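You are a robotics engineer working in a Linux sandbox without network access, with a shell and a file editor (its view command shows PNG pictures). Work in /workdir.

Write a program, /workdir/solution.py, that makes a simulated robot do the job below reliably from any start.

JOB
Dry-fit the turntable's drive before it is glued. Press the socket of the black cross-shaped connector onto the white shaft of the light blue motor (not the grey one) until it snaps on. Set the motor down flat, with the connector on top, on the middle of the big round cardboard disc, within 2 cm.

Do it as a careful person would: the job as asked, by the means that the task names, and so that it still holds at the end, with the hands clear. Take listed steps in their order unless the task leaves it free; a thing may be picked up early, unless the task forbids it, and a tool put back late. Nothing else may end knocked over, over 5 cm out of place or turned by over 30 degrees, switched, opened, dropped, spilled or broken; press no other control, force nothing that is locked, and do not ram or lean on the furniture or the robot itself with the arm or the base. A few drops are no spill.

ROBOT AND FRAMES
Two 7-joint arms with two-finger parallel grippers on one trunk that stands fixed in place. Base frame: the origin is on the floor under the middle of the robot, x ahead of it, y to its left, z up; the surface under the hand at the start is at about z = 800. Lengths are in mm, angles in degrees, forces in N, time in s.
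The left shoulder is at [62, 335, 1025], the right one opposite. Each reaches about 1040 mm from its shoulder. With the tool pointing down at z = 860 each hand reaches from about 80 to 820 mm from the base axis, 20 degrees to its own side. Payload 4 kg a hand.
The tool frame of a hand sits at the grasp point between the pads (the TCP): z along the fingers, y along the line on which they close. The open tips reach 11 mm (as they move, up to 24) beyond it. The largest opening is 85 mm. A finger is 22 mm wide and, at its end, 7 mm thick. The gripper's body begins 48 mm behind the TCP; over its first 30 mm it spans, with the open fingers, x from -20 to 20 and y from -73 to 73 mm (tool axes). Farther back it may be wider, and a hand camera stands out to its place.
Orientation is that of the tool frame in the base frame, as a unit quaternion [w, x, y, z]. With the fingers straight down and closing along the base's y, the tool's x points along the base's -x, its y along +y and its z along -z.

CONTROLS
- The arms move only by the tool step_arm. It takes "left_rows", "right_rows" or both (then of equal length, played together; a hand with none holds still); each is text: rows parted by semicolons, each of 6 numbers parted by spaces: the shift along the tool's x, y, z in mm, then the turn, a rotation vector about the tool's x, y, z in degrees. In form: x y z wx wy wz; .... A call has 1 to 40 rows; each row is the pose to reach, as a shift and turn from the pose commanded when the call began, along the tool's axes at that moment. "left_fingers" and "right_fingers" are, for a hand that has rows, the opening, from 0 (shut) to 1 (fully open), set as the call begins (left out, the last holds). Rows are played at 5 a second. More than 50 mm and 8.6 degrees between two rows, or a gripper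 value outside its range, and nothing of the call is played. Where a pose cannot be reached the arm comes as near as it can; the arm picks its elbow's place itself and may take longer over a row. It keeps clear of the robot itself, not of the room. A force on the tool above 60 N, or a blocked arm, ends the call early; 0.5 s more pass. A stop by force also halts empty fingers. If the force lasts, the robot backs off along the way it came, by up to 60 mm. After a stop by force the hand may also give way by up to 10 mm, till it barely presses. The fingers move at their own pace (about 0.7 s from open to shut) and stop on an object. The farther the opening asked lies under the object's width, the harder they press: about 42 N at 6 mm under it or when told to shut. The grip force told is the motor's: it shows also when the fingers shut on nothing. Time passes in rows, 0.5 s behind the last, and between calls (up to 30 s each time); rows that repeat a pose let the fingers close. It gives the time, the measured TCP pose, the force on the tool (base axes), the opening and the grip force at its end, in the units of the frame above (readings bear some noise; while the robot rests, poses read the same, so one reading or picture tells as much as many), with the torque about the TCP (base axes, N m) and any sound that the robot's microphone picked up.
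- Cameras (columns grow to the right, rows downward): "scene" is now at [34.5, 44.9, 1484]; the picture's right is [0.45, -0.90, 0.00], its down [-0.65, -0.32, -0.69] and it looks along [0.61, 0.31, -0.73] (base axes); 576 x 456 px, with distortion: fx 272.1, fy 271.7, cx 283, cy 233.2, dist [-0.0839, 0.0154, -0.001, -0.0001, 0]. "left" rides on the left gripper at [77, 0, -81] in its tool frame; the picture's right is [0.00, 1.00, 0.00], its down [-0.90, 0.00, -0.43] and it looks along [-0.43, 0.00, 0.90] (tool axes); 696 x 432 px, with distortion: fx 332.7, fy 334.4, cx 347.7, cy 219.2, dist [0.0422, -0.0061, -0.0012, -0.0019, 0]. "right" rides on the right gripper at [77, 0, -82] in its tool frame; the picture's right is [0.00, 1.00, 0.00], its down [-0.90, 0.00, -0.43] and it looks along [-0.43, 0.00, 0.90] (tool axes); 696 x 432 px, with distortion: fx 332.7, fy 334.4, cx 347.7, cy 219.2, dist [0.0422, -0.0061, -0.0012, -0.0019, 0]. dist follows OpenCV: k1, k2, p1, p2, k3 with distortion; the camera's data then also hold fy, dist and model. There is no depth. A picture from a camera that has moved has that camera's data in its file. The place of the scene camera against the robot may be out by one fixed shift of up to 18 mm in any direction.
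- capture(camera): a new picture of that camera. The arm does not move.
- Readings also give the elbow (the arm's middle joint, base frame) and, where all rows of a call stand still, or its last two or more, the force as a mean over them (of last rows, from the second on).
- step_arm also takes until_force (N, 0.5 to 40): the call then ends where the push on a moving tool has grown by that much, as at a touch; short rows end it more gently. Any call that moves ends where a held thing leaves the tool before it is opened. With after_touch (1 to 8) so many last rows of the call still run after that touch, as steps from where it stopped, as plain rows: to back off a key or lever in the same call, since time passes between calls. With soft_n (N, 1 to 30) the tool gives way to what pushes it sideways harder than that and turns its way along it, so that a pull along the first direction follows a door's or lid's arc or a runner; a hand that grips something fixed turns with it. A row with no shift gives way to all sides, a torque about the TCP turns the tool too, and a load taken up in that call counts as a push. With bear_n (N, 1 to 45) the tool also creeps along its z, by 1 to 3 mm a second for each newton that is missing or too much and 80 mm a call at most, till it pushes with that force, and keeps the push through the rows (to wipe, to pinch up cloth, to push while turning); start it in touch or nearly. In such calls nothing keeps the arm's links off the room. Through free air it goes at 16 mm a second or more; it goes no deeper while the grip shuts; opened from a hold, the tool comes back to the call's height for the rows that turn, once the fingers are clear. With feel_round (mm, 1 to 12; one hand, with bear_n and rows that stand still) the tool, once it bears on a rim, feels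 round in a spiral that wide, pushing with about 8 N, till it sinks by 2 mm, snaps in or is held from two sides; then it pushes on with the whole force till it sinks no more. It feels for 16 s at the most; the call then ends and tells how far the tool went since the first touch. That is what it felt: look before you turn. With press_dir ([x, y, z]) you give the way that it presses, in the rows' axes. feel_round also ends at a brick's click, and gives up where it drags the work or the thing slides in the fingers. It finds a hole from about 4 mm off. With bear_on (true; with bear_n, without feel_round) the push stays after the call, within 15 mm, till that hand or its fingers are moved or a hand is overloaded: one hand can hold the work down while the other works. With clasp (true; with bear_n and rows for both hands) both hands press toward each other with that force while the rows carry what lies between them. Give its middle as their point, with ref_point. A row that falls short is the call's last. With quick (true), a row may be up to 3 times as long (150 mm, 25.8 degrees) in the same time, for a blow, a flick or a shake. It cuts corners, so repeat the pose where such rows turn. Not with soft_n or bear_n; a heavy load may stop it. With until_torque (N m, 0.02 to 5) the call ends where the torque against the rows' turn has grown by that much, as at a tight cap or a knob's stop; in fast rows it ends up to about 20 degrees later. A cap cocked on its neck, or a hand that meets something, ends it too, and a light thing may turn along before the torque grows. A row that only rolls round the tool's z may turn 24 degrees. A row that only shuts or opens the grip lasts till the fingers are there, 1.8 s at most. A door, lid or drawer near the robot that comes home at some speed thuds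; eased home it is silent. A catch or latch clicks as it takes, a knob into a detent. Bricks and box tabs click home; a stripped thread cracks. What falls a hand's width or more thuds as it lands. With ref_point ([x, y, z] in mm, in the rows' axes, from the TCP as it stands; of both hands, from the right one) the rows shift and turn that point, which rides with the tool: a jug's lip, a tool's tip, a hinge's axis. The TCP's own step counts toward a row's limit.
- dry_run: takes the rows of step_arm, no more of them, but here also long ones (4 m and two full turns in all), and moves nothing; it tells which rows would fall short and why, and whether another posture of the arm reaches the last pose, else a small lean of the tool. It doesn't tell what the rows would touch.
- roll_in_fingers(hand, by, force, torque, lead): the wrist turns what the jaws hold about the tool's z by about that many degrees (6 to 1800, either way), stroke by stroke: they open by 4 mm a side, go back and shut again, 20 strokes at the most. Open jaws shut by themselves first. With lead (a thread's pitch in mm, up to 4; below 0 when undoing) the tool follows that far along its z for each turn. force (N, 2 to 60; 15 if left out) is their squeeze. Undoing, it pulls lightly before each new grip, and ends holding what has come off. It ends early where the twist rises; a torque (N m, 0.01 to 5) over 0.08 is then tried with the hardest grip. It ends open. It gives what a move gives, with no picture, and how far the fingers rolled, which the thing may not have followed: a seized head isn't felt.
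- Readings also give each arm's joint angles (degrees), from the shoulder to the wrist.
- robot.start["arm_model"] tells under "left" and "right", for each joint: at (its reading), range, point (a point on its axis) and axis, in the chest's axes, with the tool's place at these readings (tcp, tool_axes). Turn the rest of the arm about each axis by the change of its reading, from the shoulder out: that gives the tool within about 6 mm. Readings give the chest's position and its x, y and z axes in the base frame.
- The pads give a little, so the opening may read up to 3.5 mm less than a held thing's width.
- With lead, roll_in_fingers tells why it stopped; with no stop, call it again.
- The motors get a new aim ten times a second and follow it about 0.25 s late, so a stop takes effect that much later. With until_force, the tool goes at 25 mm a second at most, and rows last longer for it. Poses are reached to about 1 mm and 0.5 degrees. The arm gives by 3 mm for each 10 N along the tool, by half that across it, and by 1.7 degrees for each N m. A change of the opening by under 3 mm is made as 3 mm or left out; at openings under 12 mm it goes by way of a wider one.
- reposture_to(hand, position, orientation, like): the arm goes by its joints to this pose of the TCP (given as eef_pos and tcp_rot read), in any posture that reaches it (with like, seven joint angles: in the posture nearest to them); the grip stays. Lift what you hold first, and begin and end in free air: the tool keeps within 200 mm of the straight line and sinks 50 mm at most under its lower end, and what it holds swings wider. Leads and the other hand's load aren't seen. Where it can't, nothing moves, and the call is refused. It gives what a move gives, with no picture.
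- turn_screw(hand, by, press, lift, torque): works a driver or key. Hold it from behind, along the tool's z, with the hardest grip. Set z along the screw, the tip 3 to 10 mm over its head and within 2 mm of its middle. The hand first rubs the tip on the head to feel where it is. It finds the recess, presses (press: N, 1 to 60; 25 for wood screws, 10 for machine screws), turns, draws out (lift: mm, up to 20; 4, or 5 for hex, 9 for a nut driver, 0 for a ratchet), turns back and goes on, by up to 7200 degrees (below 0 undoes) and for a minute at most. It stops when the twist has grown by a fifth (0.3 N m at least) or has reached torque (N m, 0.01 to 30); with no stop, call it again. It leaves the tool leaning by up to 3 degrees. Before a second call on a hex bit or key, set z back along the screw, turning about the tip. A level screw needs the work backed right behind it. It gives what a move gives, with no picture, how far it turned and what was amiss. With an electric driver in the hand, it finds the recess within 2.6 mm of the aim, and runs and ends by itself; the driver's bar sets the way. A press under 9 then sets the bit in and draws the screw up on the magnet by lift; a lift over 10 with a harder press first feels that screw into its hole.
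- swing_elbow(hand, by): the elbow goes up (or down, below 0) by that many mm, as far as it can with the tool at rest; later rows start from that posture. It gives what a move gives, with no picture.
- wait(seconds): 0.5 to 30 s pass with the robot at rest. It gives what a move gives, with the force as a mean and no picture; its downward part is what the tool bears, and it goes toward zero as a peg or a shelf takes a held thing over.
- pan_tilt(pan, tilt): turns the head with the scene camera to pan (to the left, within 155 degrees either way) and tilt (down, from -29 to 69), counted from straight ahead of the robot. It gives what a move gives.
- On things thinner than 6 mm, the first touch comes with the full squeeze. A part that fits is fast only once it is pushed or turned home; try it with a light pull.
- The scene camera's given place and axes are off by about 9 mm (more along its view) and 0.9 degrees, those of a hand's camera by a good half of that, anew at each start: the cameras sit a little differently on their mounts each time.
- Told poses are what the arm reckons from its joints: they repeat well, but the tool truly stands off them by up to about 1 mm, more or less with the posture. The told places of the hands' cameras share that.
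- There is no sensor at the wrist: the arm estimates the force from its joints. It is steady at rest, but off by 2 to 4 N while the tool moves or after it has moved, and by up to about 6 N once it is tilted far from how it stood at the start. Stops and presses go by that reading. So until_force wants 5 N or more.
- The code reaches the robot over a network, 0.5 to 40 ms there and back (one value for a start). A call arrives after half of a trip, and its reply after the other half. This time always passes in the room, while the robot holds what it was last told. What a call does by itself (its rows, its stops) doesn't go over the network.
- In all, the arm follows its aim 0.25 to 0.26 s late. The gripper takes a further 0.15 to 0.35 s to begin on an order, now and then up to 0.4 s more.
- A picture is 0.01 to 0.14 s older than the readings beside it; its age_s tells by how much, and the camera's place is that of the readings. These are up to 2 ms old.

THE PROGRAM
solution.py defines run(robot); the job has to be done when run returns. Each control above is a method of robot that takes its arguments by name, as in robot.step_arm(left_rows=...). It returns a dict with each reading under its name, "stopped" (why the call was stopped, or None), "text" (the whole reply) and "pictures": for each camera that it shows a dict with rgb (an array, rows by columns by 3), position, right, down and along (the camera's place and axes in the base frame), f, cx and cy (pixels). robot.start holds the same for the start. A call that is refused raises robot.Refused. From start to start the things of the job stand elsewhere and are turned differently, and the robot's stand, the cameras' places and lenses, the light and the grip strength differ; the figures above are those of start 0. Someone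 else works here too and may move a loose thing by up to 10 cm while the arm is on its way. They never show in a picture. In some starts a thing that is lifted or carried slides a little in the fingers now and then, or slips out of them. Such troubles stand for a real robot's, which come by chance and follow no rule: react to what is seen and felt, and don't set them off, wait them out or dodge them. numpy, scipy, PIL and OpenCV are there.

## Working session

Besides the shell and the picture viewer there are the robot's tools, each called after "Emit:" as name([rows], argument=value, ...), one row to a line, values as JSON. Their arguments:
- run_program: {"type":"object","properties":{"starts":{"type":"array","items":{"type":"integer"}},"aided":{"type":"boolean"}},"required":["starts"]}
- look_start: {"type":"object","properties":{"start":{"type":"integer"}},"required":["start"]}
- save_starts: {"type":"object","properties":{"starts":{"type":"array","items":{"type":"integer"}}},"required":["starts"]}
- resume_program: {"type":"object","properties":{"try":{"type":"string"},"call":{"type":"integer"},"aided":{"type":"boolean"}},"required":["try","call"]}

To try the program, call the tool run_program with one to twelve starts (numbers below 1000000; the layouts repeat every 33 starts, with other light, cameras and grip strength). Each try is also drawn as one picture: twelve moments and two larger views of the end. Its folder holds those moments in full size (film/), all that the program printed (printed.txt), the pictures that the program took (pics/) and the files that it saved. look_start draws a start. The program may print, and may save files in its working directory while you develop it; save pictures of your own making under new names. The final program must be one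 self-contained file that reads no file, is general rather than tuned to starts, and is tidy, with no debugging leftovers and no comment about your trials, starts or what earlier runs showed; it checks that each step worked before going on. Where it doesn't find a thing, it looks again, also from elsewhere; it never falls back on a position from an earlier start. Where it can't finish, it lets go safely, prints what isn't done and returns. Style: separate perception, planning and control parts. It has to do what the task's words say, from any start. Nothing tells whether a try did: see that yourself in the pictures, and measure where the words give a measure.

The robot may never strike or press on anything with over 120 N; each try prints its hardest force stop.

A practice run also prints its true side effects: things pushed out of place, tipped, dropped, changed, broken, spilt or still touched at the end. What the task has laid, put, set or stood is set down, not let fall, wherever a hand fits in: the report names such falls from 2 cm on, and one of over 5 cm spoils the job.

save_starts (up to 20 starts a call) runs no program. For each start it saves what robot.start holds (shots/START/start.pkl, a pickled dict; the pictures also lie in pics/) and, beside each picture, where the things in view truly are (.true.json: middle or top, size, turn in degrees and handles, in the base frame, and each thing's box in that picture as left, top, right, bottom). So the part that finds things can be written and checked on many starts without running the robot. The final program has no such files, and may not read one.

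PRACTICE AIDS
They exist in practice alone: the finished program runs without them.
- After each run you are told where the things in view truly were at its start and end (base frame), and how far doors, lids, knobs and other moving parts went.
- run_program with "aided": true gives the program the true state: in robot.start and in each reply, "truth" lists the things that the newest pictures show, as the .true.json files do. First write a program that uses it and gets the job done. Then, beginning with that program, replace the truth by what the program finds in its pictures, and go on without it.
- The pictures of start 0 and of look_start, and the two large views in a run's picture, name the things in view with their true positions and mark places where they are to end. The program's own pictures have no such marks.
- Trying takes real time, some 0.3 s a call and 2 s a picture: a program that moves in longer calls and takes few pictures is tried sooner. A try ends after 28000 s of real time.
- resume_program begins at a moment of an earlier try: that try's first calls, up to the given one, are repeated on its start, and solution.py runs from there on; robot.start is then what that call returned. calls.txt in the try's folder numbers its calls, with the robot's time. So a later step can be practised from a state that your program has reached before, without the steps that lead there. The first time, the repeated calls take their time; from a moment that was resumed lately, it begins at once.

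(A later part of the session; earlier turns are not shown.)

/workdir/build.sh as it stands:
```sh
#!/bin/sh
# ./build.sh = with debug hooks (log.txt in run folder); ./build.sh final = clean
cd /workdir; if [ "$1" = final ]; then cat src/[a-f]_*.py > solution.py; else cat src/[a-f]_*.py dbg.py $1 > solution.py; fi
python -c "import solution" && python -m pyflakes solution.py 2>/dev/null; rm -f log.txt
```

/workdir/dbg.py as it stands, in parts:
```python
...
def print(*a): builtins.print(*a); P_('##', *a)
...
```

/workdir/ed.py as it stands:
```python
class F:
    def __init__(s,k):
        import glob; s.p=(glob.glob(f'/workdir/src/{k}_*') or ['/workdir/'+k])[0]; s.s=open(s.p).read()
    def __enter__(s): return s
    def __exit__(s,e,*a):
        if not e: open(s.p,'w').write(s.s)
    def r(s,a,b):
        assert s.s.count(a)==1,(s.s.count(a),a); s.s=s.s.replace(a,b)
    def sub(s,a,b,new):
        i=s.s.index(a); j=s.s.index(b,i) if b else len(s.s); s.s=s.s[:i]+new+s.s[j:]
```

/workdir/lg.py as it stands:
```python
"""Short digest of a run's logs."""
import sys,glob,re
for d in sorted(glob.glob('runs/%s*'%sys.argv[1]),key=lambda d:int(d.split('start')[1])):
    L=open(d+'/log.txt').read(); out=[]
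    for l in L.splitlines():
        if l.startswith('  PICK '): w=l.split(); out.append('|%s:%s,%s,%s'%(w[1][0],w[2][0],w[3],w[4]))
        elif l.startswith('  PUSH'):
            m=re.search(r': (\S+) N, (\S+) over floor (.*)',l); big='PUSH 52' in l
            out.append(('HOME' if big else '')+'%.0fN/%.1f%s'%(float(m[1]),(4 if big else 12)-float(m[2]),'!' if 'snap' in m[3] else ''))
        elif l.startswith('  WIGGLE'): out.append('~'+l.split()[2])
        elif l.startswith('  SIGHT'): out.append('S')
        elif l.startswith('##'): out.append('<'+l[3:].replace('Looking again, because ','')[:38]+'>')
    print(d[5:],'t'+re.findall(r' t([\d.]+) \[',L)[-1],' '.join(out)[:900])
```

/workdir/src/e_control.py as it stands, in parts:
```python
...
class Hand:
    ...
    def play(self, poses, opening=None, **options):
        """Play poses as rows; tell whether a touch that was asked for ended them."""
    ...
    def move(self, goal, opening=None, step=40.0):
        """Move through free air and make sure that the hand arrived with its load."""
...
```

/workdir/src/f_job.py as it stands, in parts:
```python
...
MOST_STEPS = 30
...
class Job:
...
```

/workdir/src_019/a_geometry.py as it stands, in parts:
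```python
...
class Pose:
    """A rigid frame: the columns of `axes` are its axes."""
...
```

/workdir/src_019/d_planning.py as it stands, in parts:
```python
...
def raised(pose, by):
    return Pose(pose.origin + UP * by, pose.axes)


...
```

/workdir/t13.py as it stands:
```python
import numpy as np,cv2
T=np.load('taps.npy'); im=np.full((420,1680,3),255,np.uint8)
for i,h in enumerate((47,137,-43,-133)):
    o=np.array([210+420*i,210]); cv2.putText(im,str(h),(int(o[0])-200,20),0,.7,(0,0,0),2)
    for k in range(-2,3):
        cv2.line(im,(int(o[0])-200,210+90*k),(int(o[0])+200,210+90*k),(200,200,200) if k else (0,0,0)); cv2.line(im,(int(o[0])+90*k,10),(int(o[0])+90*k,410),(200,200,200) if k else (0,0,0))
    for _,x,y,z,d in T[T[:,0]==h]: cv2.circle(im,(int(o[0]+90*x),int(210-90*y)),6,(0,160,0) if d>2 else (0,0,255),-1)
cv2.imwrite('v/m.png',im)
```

Emit:
run_program(starts=[24,25,26,27,28,29,30,31,32])

```text
start 24: the program ran to its end; ended at 145 s after 97 calls; force stops 0; side effects: none; picture: runs/020_start24/film.png
truly, at the start (base frame, mm): blue motor shaft middle [547.0, 41.0, 830.0], turned to 0.0 degrees (shut 0.0, open 360.0); blue turntable motor middle [525.0, 43.0, 812.0], turned 175.0 degrees; cardboard disc middle top [800.0, 0.0, 804.0], turned -90.0 degrees; black cross connector middle [546.0, -98.0, 807.0], turned -90.0 degrees; super glue tube middle [699.0, -298.0, 805.0], turned 118.0 degrees; super glue tube cap middle [726.0, -284.0, 806.0], turned 118.0 degrees; pencil middle [725.0, -425.0, 804.0], turned -76.0 degrees; big cardboard offcut middle [695.0, 319.0, 802.0], turned -88.0 degrees; middle black plastic scrap middle [835.0, -288.0, 801.0], turned -115.0 degrees; small cardboard offcut middle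 [691.0, -559.0, 802.0], turned 1.0 degrees
truly, at the end (base frame, mm): blue turntable motor middle [793.0, -2.0, 816.0], turned 176.0 degrees; cardboard disc middle top [801.0, 0.0, 804.0], turned -90.0 degrees; small cardboard offcut middle [691.0, -559.0, 802.0], turned 1.0 degrees; big cardboard offcut middle [695.0, 319.0, 802.0], turned -88.0 degrees; pencil middle [725.0, -425.0, 804.0], turned -76.0 degrees; motor lead connector middle [715.0, 616.0, 805.0], turned -32.0 degrees; super glue tube middle [699.0, -298.0, 805.0], turned 118.0 degrees
truly, parts that move: blue motor shaft turns from 0 (shut) to 360 (open) degrees: 0 at the start, 0 to 0 on the way, -0 at the end; dial turns from 0 (shut) to 355 (open) degrees: 0 at the start, 0 to 0 on the way, 0 at the end; grey motor shaft turns from 0 (shut) to 360 (open) degrees: 0 at the start, 0 to 0 on the way, 0 at the end
Done: the connector is snapped on and the motor stands on the disc's middle.

start 25: the program ran to its end; ended at 182 s after 122 calls; force stops 0; side effects: none; picture: runs/020_start25/film.png
truly, at the start (base frame, mm): blue motor shaft middle [416.0, 121.0, 830.0], turned to 0.0 degrees (shut 0.0, open 360.0); blue turntable motor middle [438.0, 124.0, 812.0], turned 8.0 degrees; cardboard disc middle top [750.0, -50.0, 804.0], turned -90.0 degrees; black cross connector middle [496.0, -148.0, 807.0], turned -90.0 degrees; big cardboard offcut middle [645.0, 269.0, 802.0], turned -88.0 degrees; super glue tube middle [649.0, -348.0, 805.0], turned 118.0 degrees; super glue tube cap middle [676.0, -334.0, 806.0], turned 118.0 degrees
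truly, at the end (base frame, mm): blue turntable motor middle [742.0, -53.0, 816.0], turned -157.0 degrees; cardboard disc middle top [750.0, -50.0, 804.0], turned -90.0 degrees; small cardboard offcut middle [641.0, -609.0, 802.0], turned 1.0 degrees; motor lead connector middle [665.0, 566.0, 805.0], turned -32.0 degrees; pencil middle [675.0, -475.0, 804.0], turned -76.0 degrees; big cardboard offcut middle [645.0, 269.0, 802.0], turned -88.0 degrees; super glue tube middle [649.0, -348.0, 805.0], turned 118.0 degrees; motor lead middle [628.0, 722.0, 811.0]; left turn button middle [762.0, 491.0, 835.0], turned to 0.0 degrees (shut 0.0, open 90.0); right turn button middle [762.0, 409.0, 835.0], turned to -0.0 degrees (shut 0.0, open 90.0); glue stick in the gun middle [751.0, -713.0, 913.0], slid to 0.0 (shut 0.0, open 72.0)
truly, parts that move: blue motor shaft turns from 0 (shut) to 360 (open) degrees: 0 at the start, 0 to 0 on the way, 0 at the end; right turn button turns from 0 (shut) to 90 (open) degrees: -0 at the start, -0 to -0 on the way, -0 at the end; glue stick in the gun slides from 0 (shut) to 72 (open) mm: 0 at the start, 0 to 0 on the way, 0 at the end; left turn button turns from 0 (shut) to 90 (open) degrees: 0 at the start, 0 to 0 on the way, 0 at the end; dial turns from 0 (shut) to 355 (open) degrees: 0 at the start, 0 to 0 on the way, 0 at the end
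Done: the connector is snapped on and the motor stands on the disc's middle.

start 26: the program ran to its end; ended at 223 s after 178 calls; force stops 0; side effects: none; picture: runs/020_start26/film.png
truly, at the start (base frame, mm): blue motor shaft middle [470.0, 340.0, 830.0], turned to 0.0 degrees (shut 0.0, open 360.0); blue turntable motor middle [452.0, 352.0, 812.0], turned 147.0 degrees; cardboard disc middle top [800.0, 50.0, 804.0], turned -90.0 degrees; big cardboard offcut middle [695.0, 369.0, 802.0], turned -88.0 degrees; black cross connector middle [546.0, -48.0, 807.0], turned -90.0 degrees; right turn button middle [812.0, 509.0, 835.0], turned to -0.0 degrees (shut 0.0, open 90.0); motor lead connector middle [715.0, 666.0, 805.0], turned -32.0 degrees; left turn button middle [812.0, 591.0, 835.0], turned to 0.0 degrees (shut 0.0, open 90.0); plywood display base middle [830.0, 550.0, 816.0], turned 180.0 degrees
truly, at the end (base frame, mm): blue turntable motor middle [794.0, 54.0, 816.0], turned 139.0 degrees; cardboard disc middle top [801.0, 49.0, 804.0], turned -90.0 degrees; small cardboard offcut middle [691.0, -509.0, 802.0], turned 1.0 degrees; big cardboard offcut middle [695.0, 369.0, 802.0], turned -88.0 degrees; pencil middle [725.0, -375.0, 804.0], turned -76.0 degrees; motor lead connector middle [715.0, 666.0, 805.0], turned -32.0 degrees; glue stick in the gun middle [801.0, -613.0, 913.0], slid to 0.0 (shut 0.0, open 72.0); glue gun cord middle [699.0, -720.0, 810.0]
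truly, parts that move: blue motor shaft turns from 0 (shut) to 360 (open) degrees: 0 at the start, 0 to 0 on the way, 0 at the end; right turn button turns from 0 (shut) to 90 (open) degrees: -0 at the start, -0 to -0 on the way, -0 at the end; left turn button turns from 0 (shut) to 90 (open) degrees: 0 at the start, 0 to 0 on the way, 0 at the end; glue stick in the gun slides from 0 (shut) to 72 (open) mm: 0 at the start, 0 to 0 on the way, 0 at the end; dial turns from 0 (shut) to 355 (open) degrees: 0 at the start, 0 to 0 on the way, 0 at the end; grey motor shaft turns from 0 (shut) to 360 (open) degrees: 0 at the start, 0 to 0 on the way, 0 at the end
Done: the connector is snapped on and the motor stands on the disc's middle.

start 27: the program ran to its end; ended at 187 s after 142 calls; force stops 0; side effects: none; picture: runs/020_start27/film.png
truly, at the start (base frame, mm): blue motor shaft middle [568.0, 216.0, 830.0], turned to 0.0 degrees (shut 0.0, open 360.0); blue turntable motor middle [548.0, 225.0, 812.0], turned 154.0 degrees; cardboard disc middle top [850.0, 50.0, 804.0], turned -90.0 degrees; big cardboard offcut middle [745.0, 369.0, 802.0], turned -88.0 degrees; black cross connector middle [596.0, -48.0, 807.0], turned -90.0 degrees; right turn button middle [862.0, 509.0, 835.0], turned to -0.0 degrees (shut 0.0, open 90.0)
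truly, at the end (base frame, mm): blue turntable motor middle [842.0, 53.0, 816.0], turned 161.0 degrees; cardboard disc middle top [850.0, 50.0, 804.0], turned -90.0 degrees; small cardboard offcut middle [742.0, -509.0, 802.0], turned 1.0 degrees; big cardboard offcut middle [745.0, 369.0, 802.0], turned -88.0 degrees
truly, parts that move: blue motor shaft turns from 0 (shut) to 360 (open) degrees: 0 at the start, 0 to 0 on the way, 0 at the end; right turn button turns from 0 (shut) to 90 (open) degrees: -0 at the start, -0 to -0 on the way, -0 at the end; dial turns from 0 (shut) to 355 (open) degrees: 0 at the start, 0 to 0 on the way, 0 at the end; grey motor shaft turns from 0 (shut) to 360 (open) degrees: 0 at the start, 0 to 0 on the way, 0 at the end
Looking again, because the left hand lost what it held.
Done: the connector is snapped on and the motor stands on the disc's middle.

start 28: the program ran to its end; ended at 120 s after 90 calls; force stops 0; side effects: none; picture: runs/020_start28/film.png
truly, at the start (base frame, mm): blue motor shaft middle [488.0, -5.0, 830.0], turned to 0.0 degrees (shut 0.0, open 360.0); blue turntable motor middle [466.0, -8.0, 812.0], turned -173.0 degrees; cardboard disc middle top [800.0, 0.0, 804.0], turned -90.0 degrees; black cross connector middle [546.0, -98.0, 807.0], turned -90.0 degrees; big cardboard offcut middle [695.0, 319.0, 802.0], turned -88.0 degrees; super glue tube middle [699.0, -298.0, 805.0], turned 118.0 degrees; super glue tube cap middle [726.0, -284.0, 806.0], turned 118.0 degrees
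truly, at the end (base frame, mm): blue motor shaft middle [813.0, 3.0, 834.0], turned to -0.0 degrees (shut 0.0, open 360.0); blue turntable motor middle [791.0, 1.0, 816.0], turned -176.0 degrees; cardboard disc middle top [800.0, 0.0, 804.0], turned -90.0 degrees; small cardboard offcut middle [692.0, -559.0, 802.0], turned 1.0 degrees; big cardboard offcut middle [695.0, 319.0, 802.0], turned -88.0 degrees; pencil middle [725.0, -425.0, 804.0], turned -76.0 degrees; motor lead connector middle [715.0, 616.0, 805.0], turned -32.0 degrees; super glue tube middle [699.0, -298.0, 805.0], turned 118.0 degrees
truly, parts that move: blue motor shaft turns from 0 (shut) to 360 (open) degrees: 0 at the start, 0 to 0 on the way, -0 at the end; dial turns from 0 (shut) to 355 (open) degrees: 0 at the start, 0 to 0 on the way, 0 at the end
Done: the connector is snapped on and the motor stands on the disc's middle.

start 29: the program ran to its end; ended at 159 s after 115 calls; force stops 0; side effects: none; picture: runs/020_start29/film.png
truly, at the start (base frame, mm): blue motor shaft middle [479.0, 88.0, 830.0], turned to 0.0 degrees (shut 0.0, open 360.0); blue turntable motor middle [491.0, 106.0, 812.0], turned 56.0 degrees; cardboard disc middle top [750.0, 50.0, 804.0], turned -90.0 degrees; black cross connector middle [496.0, -48.0, 807.0], turned -90.0 degrees; super glue tube middle [649.0, -248.0, 805.0], turned 118.0 degrees; super glue tube cap middle [676.0, -234.0, 806.0], turned 118.0 degrees; big cardboard offcut middle [645.0, 369.0, 802.0], turned -88.0 degrees; pencil middle [675.0, -375.0, 804.0], turned -76.0 degrees; middle black plastic scrap middle [785.0, -238.0, 801.0], turned -115.0 degrees; cardboard disc middle [749.0, 50.0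, 804.0], turned -90.0 degrees; long black plastic scrap middle [855.0, -242.0, 801.0], turned -28.0 degrees; small cardboard offcut middle [641.0, -509.0, 802.0], turned 1.0 degrees; black test lead middle [864.0, -293.0, 803.0]; black test probe middle [866.0, -312.0, 806.0], turned 177.0 degrees
truly, at the end (base frame, mm): blue turntable motor middle [742.0, 52.0, 816.0], turned 157.0 degrees; cardboard disc middle top [751.0, 50.0, 804.0], turned -90.0 degrees; small cardboard offcut middle [641.0, -509.0, 802.0], turned 1.0 degrees; big cardboard offcut middle [645.0, 369.0, 802.0], turned -88.0 degrees; pencil middle [675.0, -375.0, 804.0], turned -76.0 degrees; glue stick in the gun middle [751.0, -613.0, 913.0], slid to 0.0 (shut 0.0, open 72.0); motor lead connector middle [665.0, 666.0, 805.0], turned -32.0 degrees; glue gun cord middle [649.0, -720.0, 810.0]; super glue tube middle [649.0, -248.0, 805.0], turned 118.0 degrees
truly, parts that move: blue motor shaft turns from 0 (shut) to 360 (open) degrees: 0 at the start, 0 to 0 on the way, -0 at the end; glue stick in the gun slides from 0 (shut) to 72 (open) mm: 0 at the start, 0 to 0 on the way, 0 at the end; dial turns from 0 (shut) to 355 (open) degrees: 0 at the start, 0 to 0 on the way, 0 at the end; grey motor shaft turns from 0 (shut) to 360 (open) degrees: 0 at the start, 0 to 0 on the way, 0 at the end
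Done: the connector is snapped on and the motor stands on the disc's middle.

start 30: the program ran to its end; ended at 189 s after 152 calls; force stops 0; side effects: none; picture: runs/020_start30/film.png
truly, at the start (base frame, mm): blue motor shaft middle [492.0, 296.0, 830.0], turned to 0.0 degrees (shut 0.0, open 360.0); blue turntable motor middle [470.0, 296.0, 812.0], turned -178.0 degrees; cardboard disc middle top [750.0, 0.0, 804.0], turned -90.0 degrees; black cross connector middle [496.0, -98.0, 807.0], turned -90.0 degrees; big cardboard offcut middle [645.0, 319.0, 802.0], turned -88.0 degrees; super glue tube middle [649.0, -298.0, 805.0], turned 118.0 degrees; cardboard disc middle [749.0, 0.0, 804.0], turned -90.0 degrees; right turn button middle [762.0, 459.0, 835.0], turned to -0.0 degrees (shut 0.0, open 90.0); middle black plastic scrap middle [785.0, -288.0, 801.0], turned -115.0 degrees; pencil middle [675.0, -425.0, 804.0], turned -76.0 degrees; motor lead connector middle [665.0, 616.0, 805.0], turned -32.0 degrees; plywood display base middle [780.0, 500.0, 816.0], turned 180.0 degrees; long black plastic scrap middle [855.0, -292.0, 801.0], turned -28.0 degrees
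truly, at the end (base frame, mm): blue turntable motor middle [742.0, 2.0, 816.0], turned 153.0 degrees; cardboard disc middle top [750.0, 0.0, 804.0], turned -90.0 degrees; small cardboard offcut middle [641.0, -559.0, 802.0], turned 1.0 degrees; big cardboard offcut middle [645.0, 319.0, 802.0], turned -88.0 degrees; pencil middle [675.0, -425.0, 804.0], turned -76.0 degrees; motor lead connector middle [665.0, 616.0, 805.0], turned -32.0 degrees; super glue tube middle [649.0, -298.0, 805.0], turned 118.0 degrees; glue stick in the gun middle [751.0, -663.0, 913.0], slid to 0.0 (shut 0.0, open 72.0); motor lead middle [628.0, 772.0, 811.0]; glue gun cord middle [649.0, -770.0, 810.0]; plywood display base middle [780.0, 500.0, 816.0], turned 180.0 degrees
truly, parts that move: blue motor shaft turns from 0 (shut) to 360 (open) degrees: 0 at the start, 0 to 0 on the way, 0 at the end; right turn button turns from 0 (shut) to 90 (open) degrees: -0 at the start, -0 to -0 on the way, -0 at the end; glue stick in the gun slides from 0 (shut) to 72 (open) mm: 0 at the start, 0 to 0 on the way, 0 at the end; dial turns from 0 (shut) to 355 (open) degrees: 0 at the start, 0 to 0 on the way, 0 at the end; grey motor shaft turns from 0 (shut) to 360 (open) degrees: 0 at the start, 0 to 0 on the way, 0 at the end
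Done: the connector is snapped on and the motor stands on the disc's middle.

start 31: the program ran to its end; ended at 177 s after 128 calls; force stops 0; side effects: none; picture: runs/020_start31/film.png
truly, at the start (base frame, mm): blue motor shaft middle [485.0, 191.0, 830.0], turned to 0.0 degrees (shut 0.0, open 360.0); blue turntable motor middle [482.0, 169.0, 812.0], turned -100.0 degrees; cardboard disc middle top [800.0, -100.0, 804.0], turned -90.0 degrees; black cross connector middle [546.0, -198.0, 807.0], turned -90.0 degrees; big cardboard offcut middle [695.0, 219.0, 802.0], turned -88.0 degrees; super glue tube middle [699.0, -398.0, 805.0], turned 118.0 degrees; cardboard disc middle [799.0, -100.0, 804.0], turned -90.0 degrees; right turn button middle [812.0, 359.0, 835.0], turned to -0.0 degrees (shut 0.0, open 90.0); motor lead connector middle [715.0, 516.0, 805.0], turned -32.0 degrees; plywood display base middle [830.0, 400.0, 816.0], turned 180.0 degrees
truly, at the end (base frame, mm): blue turntable motor middle [792.0, -101.0, 816.0], turned -162.0 degrees; cardboard disc middle top [800.0, -100.0, 804.0], turned -90.0 degrees; super glue tube middle [699.0, -398.0, 805.0], turned 118.0 degrees; small cardboard offcut middle [691.0, -659.0, 802.0], turned 1.0 degrees; motor lead connector middle [715.0, 516.0, 805.0], turned -32.0 degrees; motor lead middle [678.0, 672.0, 811.0]; pencil middle [725.0, -525.0, 804.0], turned -76.0 degrees; big cardboard offcut middle [695.0, 219.0, 802.0], turned -88.0 degrees
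truly, parts that move: blue motor shaft turns from 0 (shut) to 360 (open) degrees: 0 at the start, 0 to 0 on the way, 0 at the end; right turn button turns from 0 (shut) to 90 (open) degrees: -0 at the start, -0 to -0 on the way, -0 at the end; dial turns from 0 (shut) to 355 (open) degrees: 0 at the start, 0 to 0 on the way, 0 at the end
Done: the connector is snapped on and the motor stands on the disc's middle.

start 32: the program ran to its end; ended at 240 s after 183 calls; force stops 0; side effects: none; picture: runs/020_start32/film.png
truly, at the start (base frame, mm): blue motor shaft middle [398.0, 36.0, 830.0], turned to 0.0 degrees (shut 0.0, open 360.0); blue turntable motor middle [396.0, 57.0, 812.0], turned 96.0 degrees; cardboard disc middle top [800.0, 0.0, 804.0], turned -90.0 degrees; black cross connector middle [546.0, -98.0, 807.0], turned -90.0 degrees; big cardboard offcut middle [695.0, 319.0, 802.0], turned -88.0 degrees; super glue tube middle [699.0, -298.0, 805.0], turned 118.0 degrees; super glue tube cap middle [726.0, -284.0, 806.0], turned 118.0 degrees; pencil middle [725.0, -425.0, 804.0], turned -76.0 degrees; middle black plastic scrap middle [835.0, -288.0, 801.0], turned -115.0 degrees; small cardboard offcut middle [691.0, -559.0, 802.0], turned 1.0 degrees
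truly, at the end (base frame, mm): blue turntable motor middle [792.0, 3.0, 816.0], turned 156.0 degrees; cardboard disc middle top [801.0, -1.0, 804.0], turned -90.0 degrees; small cardboard offcut middle [691.0, -559.0, 802.0], turned 1.0 degrees; big cardboard offcut middle [695.0, 319.0, 802.0], turned -88.0 degrees; pencil middle [725.0, -425.0, 804.0], turned -76.0 degrees; motor lead connector middle [715.0, 616.0, 805.0], turned -32.0 degrees; super glue tube middle [699.0, -298.0, 805.0], turned 118.0 degrees
truly, parts that move: blue motor shaft turns from 0 (shut) to 360 (open) degrees: 0 at the start, 0 to 0 on the way, 0 at the end; dial turns from 0 (shut) to 355 (open) degrees: 0 at the start, 0 to 0 on the way, 0 at the end; right turn button turns from 0 (shut) to 90 (open) degrees: -0 at the start, -0 to -0 on the way, -0 at the end; grey motor shaft turns from 0 (shut) to 360 (open) degrees: 0 at the start, 0 to 0 on the way, 0 at the end
Done: the connector is snapped on and the motor stands on the disc's middle.
```

```bash
cd /workdir && python lg.py 020
```

```text
020_start24 t144.7 |c:r,h137,l0 S 13N/0.5 ~4.7 15N/4.8 16N/8.3! |m:l,h-180,l25 <Done: the connector is snapped on and >
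020_start25 t181.8 |c:r,h47,l0 S 12N/2.6 ~4.0 15N/4.2 20N/4.5 HOME29N/0.0! |m:r,h-180,l10 <Done: the connector is snapped on and >
020_start26 t222.8 |c:l,h137,l0 S 12N/-0.3 ~-0.2 12N/-0.2 S 14N/0.4 ~0.4 15N/0.4 S 13N/0.2 ~0.3 14N/0.3 S 15N/0.0 ~0.1 16N/0.1 S 14N/0.2 ~0.2 14N/0.2 S 9N/2.6 14N/4.4 18N/5.1 HOME22N/0.4! |m:l,h-180,l20 <Done: the connector is snapped on and >
020_start27 t186.8 |c:l,h137,l0 S 12N/-0.2 ~-0.3 16N/-0.3 S 12N/1.2 ~5.0 15N/5.0 20N/5.5 HOME17N/-1.2! |m:l,h-180,l25 <the left hand lost what it held.> |m:l,h-180,l30 <Done: the connector is snapped on and >
020_start28 t120.5 |c:r,h137,l0 S 5N/2.7 14N/5.0 14N/9.8! |m:r,h-180,l25 <Done: the connector is snapped on and >
020_start29 t159.2 |c:r,h47,l0 S 11N/3.7 15N/3.9 20N/4.5 HOME25N/0.0! |m:l,h-180,l10 <Done: the connector is snapped on and >
020_start30 t189.3 |c:l,h137,l0 S 13N/0.7 ~0.8 15N/0.8 S 12N/0.5 ~0.5 15N/0.5 S 11N/0.3 ~0.3 14N/0.3 S 14N/1.1 ~3.2 15N/4.5 19N/5.1 HOME23N/-0.2! |m:l,h-180,l15 <Done: the connector is snapped on and >
020_start31 t177.3 |c:r,h137,l0 S 14N/0.3 ~4.4 16N/4.7 22N/5.3 HOME22N/0.2! |m:r,h-180,l15 <Done: the connector is snapped on and >
020_start32 t239.6 |m:l,h-180,l0 |c:l,h137,l0 S 14N/0.5 ~0.3 15N/0.3 S 11N/-0.1 ~0.0 15N/-0.1 S 12N/0.4 ~0.4 14N/0.4 S 14N/0.2 ~0.3 15N/0.3 S 12N/-0.1 ~-0.1 17N/-0.1 S 6N/3.7 14N/5.2 14N/9.4! |m:l,h-180,l20 <Done: the connector is snapped on and >
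```

```bash
cd /workdir; python - <<'EOF'
from ed import F
with F('t11.py') as f:
    f.r("rows.append((S['h'],","rows.append((S['h']+1000*(S['side']=='left'),")
with F('t13.py') as f:
    f.r("(47,137,-43,-133)","(47,137,1047,1137)")
EOF
OMP_NUM_THREADS=1 python t11.py 014_start[0247] 014_start16 015 016 019 020 | grep "^020" | cut -c5-75; python t13.py
```

```text
start24  0 r h 137 q0.91 off -0.13 -0.06 z -0.1 depth  8.3 HIT  | held 
start25  0 r h  47 q0.90 off  0.29  0.23 z -0.5 depth  4.5 HIT  | held 
start26  0 l h 137 q0.90 off -0.42 -0.23 z  0.4 depth -0.2      | held 
start26  1 l h 137 q0.85 off  0.33 -0.15 z -0.3 depth  0.4      | held 
start26  2 l h 137 q0.87 off  0.16 -1.30 z -0.1 depth  0.3      | held 
start26  3 l h 137 q0.86 off  0.49 -0.43 z  0.0 depth  0.1      | held 
start26  4 l h 137 q0.86 off -0.54 -0.53 z -0.2 depth  0.2      | held 
start26  5 l h 137 q0.84 off  0.20  0.19 z -0.5 depth  5.1 HIT  | held 
start27  0 l h 137 q0.90 off  0.09 -0.22 z  0.1 depth -0.3      | held 
start27  1 l h 137 q0.93 off  0.18 -0.12 z -0.6 depth  5.5 HIT  | held 
start28  0 r h 137 q0.88 off  0.23 -0.18 z -0.5 depth  9.8 HIT  | held 
start29  0 r h  47 q0.88 off  0.34  0.24 z -0.2 depth  4.5 HIT  | held 
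start30  0 l h 137 q0.93 off -0.24 -0.39 z -0.6 depth  0.8      | held 
start30  1 l h 137 q0.94 off -0.25 -0.64 z -0.6 depth  0.5      | held 
start30  2 l h 137 q0.94 off -0.01 -1.42 z -0.3 depth  0.3      | held 
start30  3 l h 137 q0.93 off  0.23  0.01 z -0.8 depth  5.1 HIT  | held 
start31  0 r h 137 q0.93 off  0.29 -0.23 z -0.4 depth  5.3 HIT  | held 
start32  0 l h 137 q0.86 off  0.13 -0.63 z -0.4 depth  0.3      | held 
start32  1 l h 137 q0.85 off -0.40 -0.33 z  0.1 depth -0.1      | held 
start32  2 l h 137 q0.85 off  0.38 -0.92 z -0.3 depth  0.4      | held 
start32  3 l h 137 q0.88 off  0.47 -0.65 z -0.0 depth  0.3      | held 
start32  4 l h 137 q0.86 off -1.12 -0.80 z  0.3 depth -0.1      | held 
start32  5 l h 137 q0.85 off -0.01  0.33 z -0.8 depth  9.4 HIT  | held 
```

View /workdir/v/m.png

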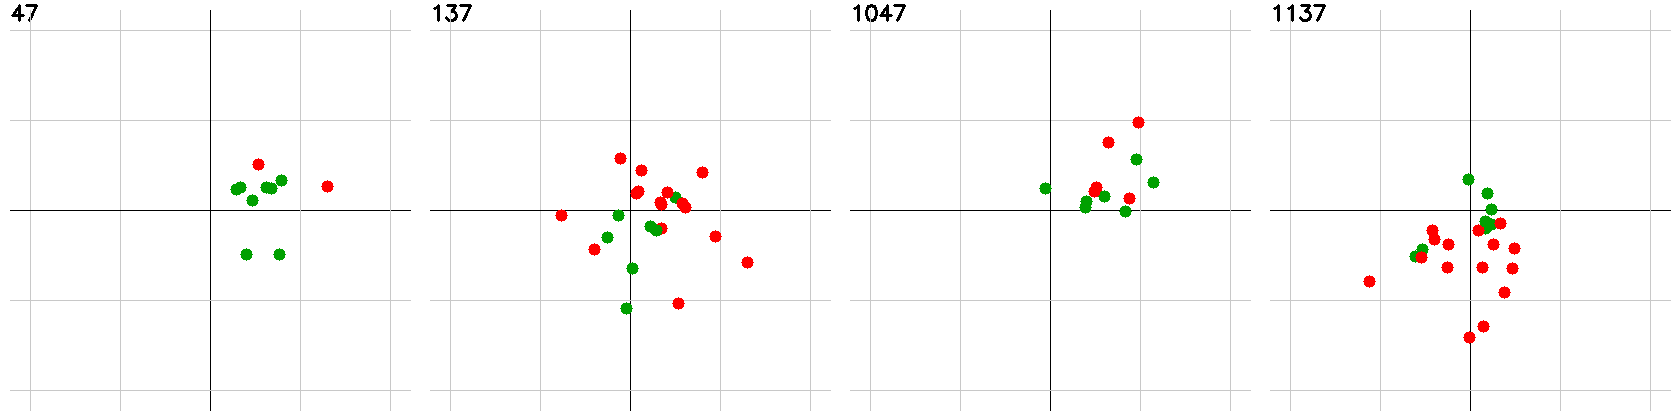

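```bash
cd /workdir && python - <<'EOF'
from ed import F
with F('f') as f:
    f.r("np.array([0.1, -0.45, 0.0])","np.array([0.3, 0.0, 0.0])")
    f.r("(0.6, (270, 0, 180, 90))","(0.6, (270, 180, 90, 0))")
EOF
cat > q4.py <<'EOF'
# practice probe: let the cross go at several points of its way
MOST_TRIES_IN_PLACE=99; MOST_STEPS=9
_k=[0]; _ts=Job.try_socket
def _try(job,hand,mouth):
    k=_k[0]; _k[0]+=1; U=(-0.6,0.0,0.3,0.6,1.0)
    if k<len(U):
        a=hand.aim.origin; b=raised(mouth,6).origin
        hand.move(Pose(a+U[k]*(b-a),hand.aim.axes),step=15.); print('DROP',U[k]); hand.play([hand.aim]*3,38.); hand.play([hand.aim]*3,0.); hand.move(hand.aim)
    return _ts(job,hand,mouth)
Job.try_socket=_try
EOF
./build.sh q4.py
```

```text
(no output)
```

Emit:
run_program(starts=[28,6], aided=true)

```text
start 28: the program ran to its end; ended at 186 s after 156 calls; force stops 0; side effects: none; picture: runs/021_start28/film.png
truly, at the start (base frame, mm): blue motor shaft middle [488.0, -5.0, 830.0], turned to 0.0 degrees (shut 0.0, open 360.0); blue turntable motor middle [466.0, -8.0, 812.0], turned -173.0 degrees; cardboard disc middle top [800.0, 0.0, 804.0], turned -90.0 degrees; black cross connector middle [546.0, -98.0, 807.0], turned -90.0 degrees; big cardboard offcut middle [695.0, 319.0, 802.0], turned -88.0 degrees; super glue tube middle [699.0, -298.0, 805.0], turned 118.0 degrees; super glue tube cap middle [726.0, -284.0, 806.0], turned 118.0 degrees
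truly, at the end (base frame, mm): blue motor shaft middle [488.0, -5.0, 830.0], turned to 0.0 degrees (shut 0.0, open 360.0); blue turntable motor middle [466.0, -8.0, 812.0], turned -173.0 degrees; black cross connector middle [432.0, 15.0, 809.0], turned 164.0 degrees; small cardboard offcut middle [692.0, -559.0, 802.0], turned 1.0 degrees; cardboard disc middle [799.0, 1.0, 804.0], turned -90.0 degrees; pencil middle [725.0, -425.0, 804.0], turned -76.0 degrees; big cardboard offcut middle [695.0, 319.0, 802.0], turned -88.0 degrees; super glue tube middle [699.0, -298.0, 805.0], turned 118.0 degrees
truly, parts that move: blue motor shaft turns from 0 (shut) to 360 (open) degrees: 0 at the start, 0 to 0 on the way, 0 at the end
DROP -0.6
Looking again, because the right hand lost what it held.
DROP 0.0
Looking again, because the left hand lost what it held.
Looking again, because the connector is not where it was.
Looking again, because the connector is not where it was.
Looking again, because the connector is not where it was.
Looking again, because the connector is not where it was.
Looking again, because the connector is not where it was.
Looking again, because the connector is not where it was.
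Looking again, because the connector is not where it was.
Not done: the connector is not snapped onto the blue motor's shaft.
Not done: the motor has not been seen on the middle of the disc.

start 6: the program ran to its end; ended at 172 s after 150 calls; force stops 0; side effects: none; picture: runs/021_start6/film.png
truly, at the start (base frame, mm): blue motor shaft middle [519.0, 183.0, 830.0], turned to 0.0 degrees (shut 0.0, open 360.0); blue turntable motor middle [504.0, 167.0, 812.0], turned -134.0 degrees; cardboard disc middle top [800.0, 0.0, 804.0], turned -90.0 degrees; black cross connector middle [546.0, -98.0, 807.0], turned -90.0 degrees; big cardboard offcut middle [695.0, 319.0, 802.0], turned -88.0 degrees; super glue tube middle [699.0, -298.0, 805.0], turned 118.0 degrees; cardboard disc middle [799.0, 0.0, 804.0], turned -90.0 degrees
truly, at the end (base frame, mm): blue motor shaft middle [519.0, 183.0, 830.0], turned to 0.0 degrees (shut 0.0, open 360.0); blue turntable motor middle [504.0, 167.0, 812.0], turned -134.0 degrees; cardboard disc middle top [800.0, 0.0, 804.0], turned -90.0 degrees; black cross connector middle [463.0, 169.0, 809.0], turned -153.0 degrees; big cardboard offcut middle [695.0, 319.0, 802.0], turned -88.0 degrees; small cardboard offcut middle [691.0, -559.0, 802.0], turned 1.0 degrees; cardboard disc middle [799.0, 0.0, 804.0], turned -90.0 degrees; pencil middle [725.0, -425.0, 804.0], turned -76.0 degrees; super glue tube middle [699.0, -298.0, 805.0], turned 118.0 degrees
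truly, parts that move: blue motor shaft turns from 0 (shut) to 360 (open) degrees: 0 at the start, 0 to 0 on the way, 0 at the end
DROP -0.6
Looking again, because the left hand lost what it held.
DROP 0.0
Looking again, because the left hand lost what it held.
Looking again, because the connector is not where it was.
Looking again, because the connector is not where it was.
Looking again, because the connector is not where it was.
Looking again, because the connector is not where it was.
Looking again, because the connector is not where it was.
Looking again, because the connector is not where it was.
Looking again, because the connector is not where it was.
Not done: the connector is not snapped onto the blue motor's shaft.
Not done: the motor has not been seen on the middle of the disc.
```

```bash
cd /workdir && python lg.py 021
```

```text
021_start6 t171.5 |c:l,h47,l0 S <DROP -0.6> <the left hand lost what it held.> |c:l,h137,l0 S <DROP 0.0> <the left hand lost what it held.> |c:l,h137,l0 <the connector is not where it was.> |c:l,h137,l0 <the connector is not where it was.> |c:l,h137,l0 <the connector is not where it was.> |c:l,h137,l0 <the connector is not where it was.> |c:l,h137,l0 <the connector is not where it was.> |c:l,h137,l0 <the connector is not where it was.> |c:l,h137,l0 <the connector is not where it was.> <Not done: the connector is not snapped> <Not done: the motor has not been seen >
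021_start28 t186.4 |c:r,h137,l0 S <DROP -0.6> <the right hand lost what it held.> |c:l,h137,l0 S <DROP 0.0> <the left hand lost what it held.> |c:l,h137,l0 <the connector is not where it was.> |c:l,h137,l0 <the connector is not where it was.> |c:l,h137,l0 <the connector is not where it was.> |c:l,h137,l0 <the connector is not where it was.> |c:l,h137,l0 <the connector is not where it was.> |c:l,h137,l0 <the connector is not where it was.> |c:l,h137,l0 <the connector is not where it was.> <Not done: the connector is not snapped> <Not done: the motor has not been seen >
```

```bash
cd /workdir && wc -l src/*.py && cat build.sh && cat q4.py
```

```text
   92 src/a_geometry.py
  106 src/b_models.py
  407 src/c_perception.py
  151 src/d_planning.py
  222 src/e_control.py
  297 src/f_job.py
 1275 total
#!/bin/sh
# ./build.sh = with debug hooks (log.txt in run folder); ./build.sh final = clean
cd /workdir; if [ "$1" = final ]; then cat src/[a-f]_*.py > solution.py; else cat src/[a-f]_*.py dbg.py $1 > solution.py; fi
python -c "import solution" && python -m pyflakes solution.py 2>/dev/null; rm -f log.txt
# practice probe: let the cross go at several points of its way
MOST_TRIES_IN_PLACE=99; MOST_STEPS=9
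_k=[0]; _ts=Job.try_socket
def _try(job,hand,mouth):
    k=_k[0]; _k[0]+=1; U=(-0.6,0.0,0.3,0.6,1.0)
    if k<len(U):
        a=hand.aim.origin; b=raised(mouth,6).origin
        hand.move(Pose(a+U[k]*(b-a),hand.aim.axes),step=15.); print('DROP',U[k]); hand.play([hand.aim]*3,38.); hand.play([hand.aim]*3,0.); hand.move(hand.aim)
    return _ts(job,hand,mouth)
Job.try_socket=_try
```

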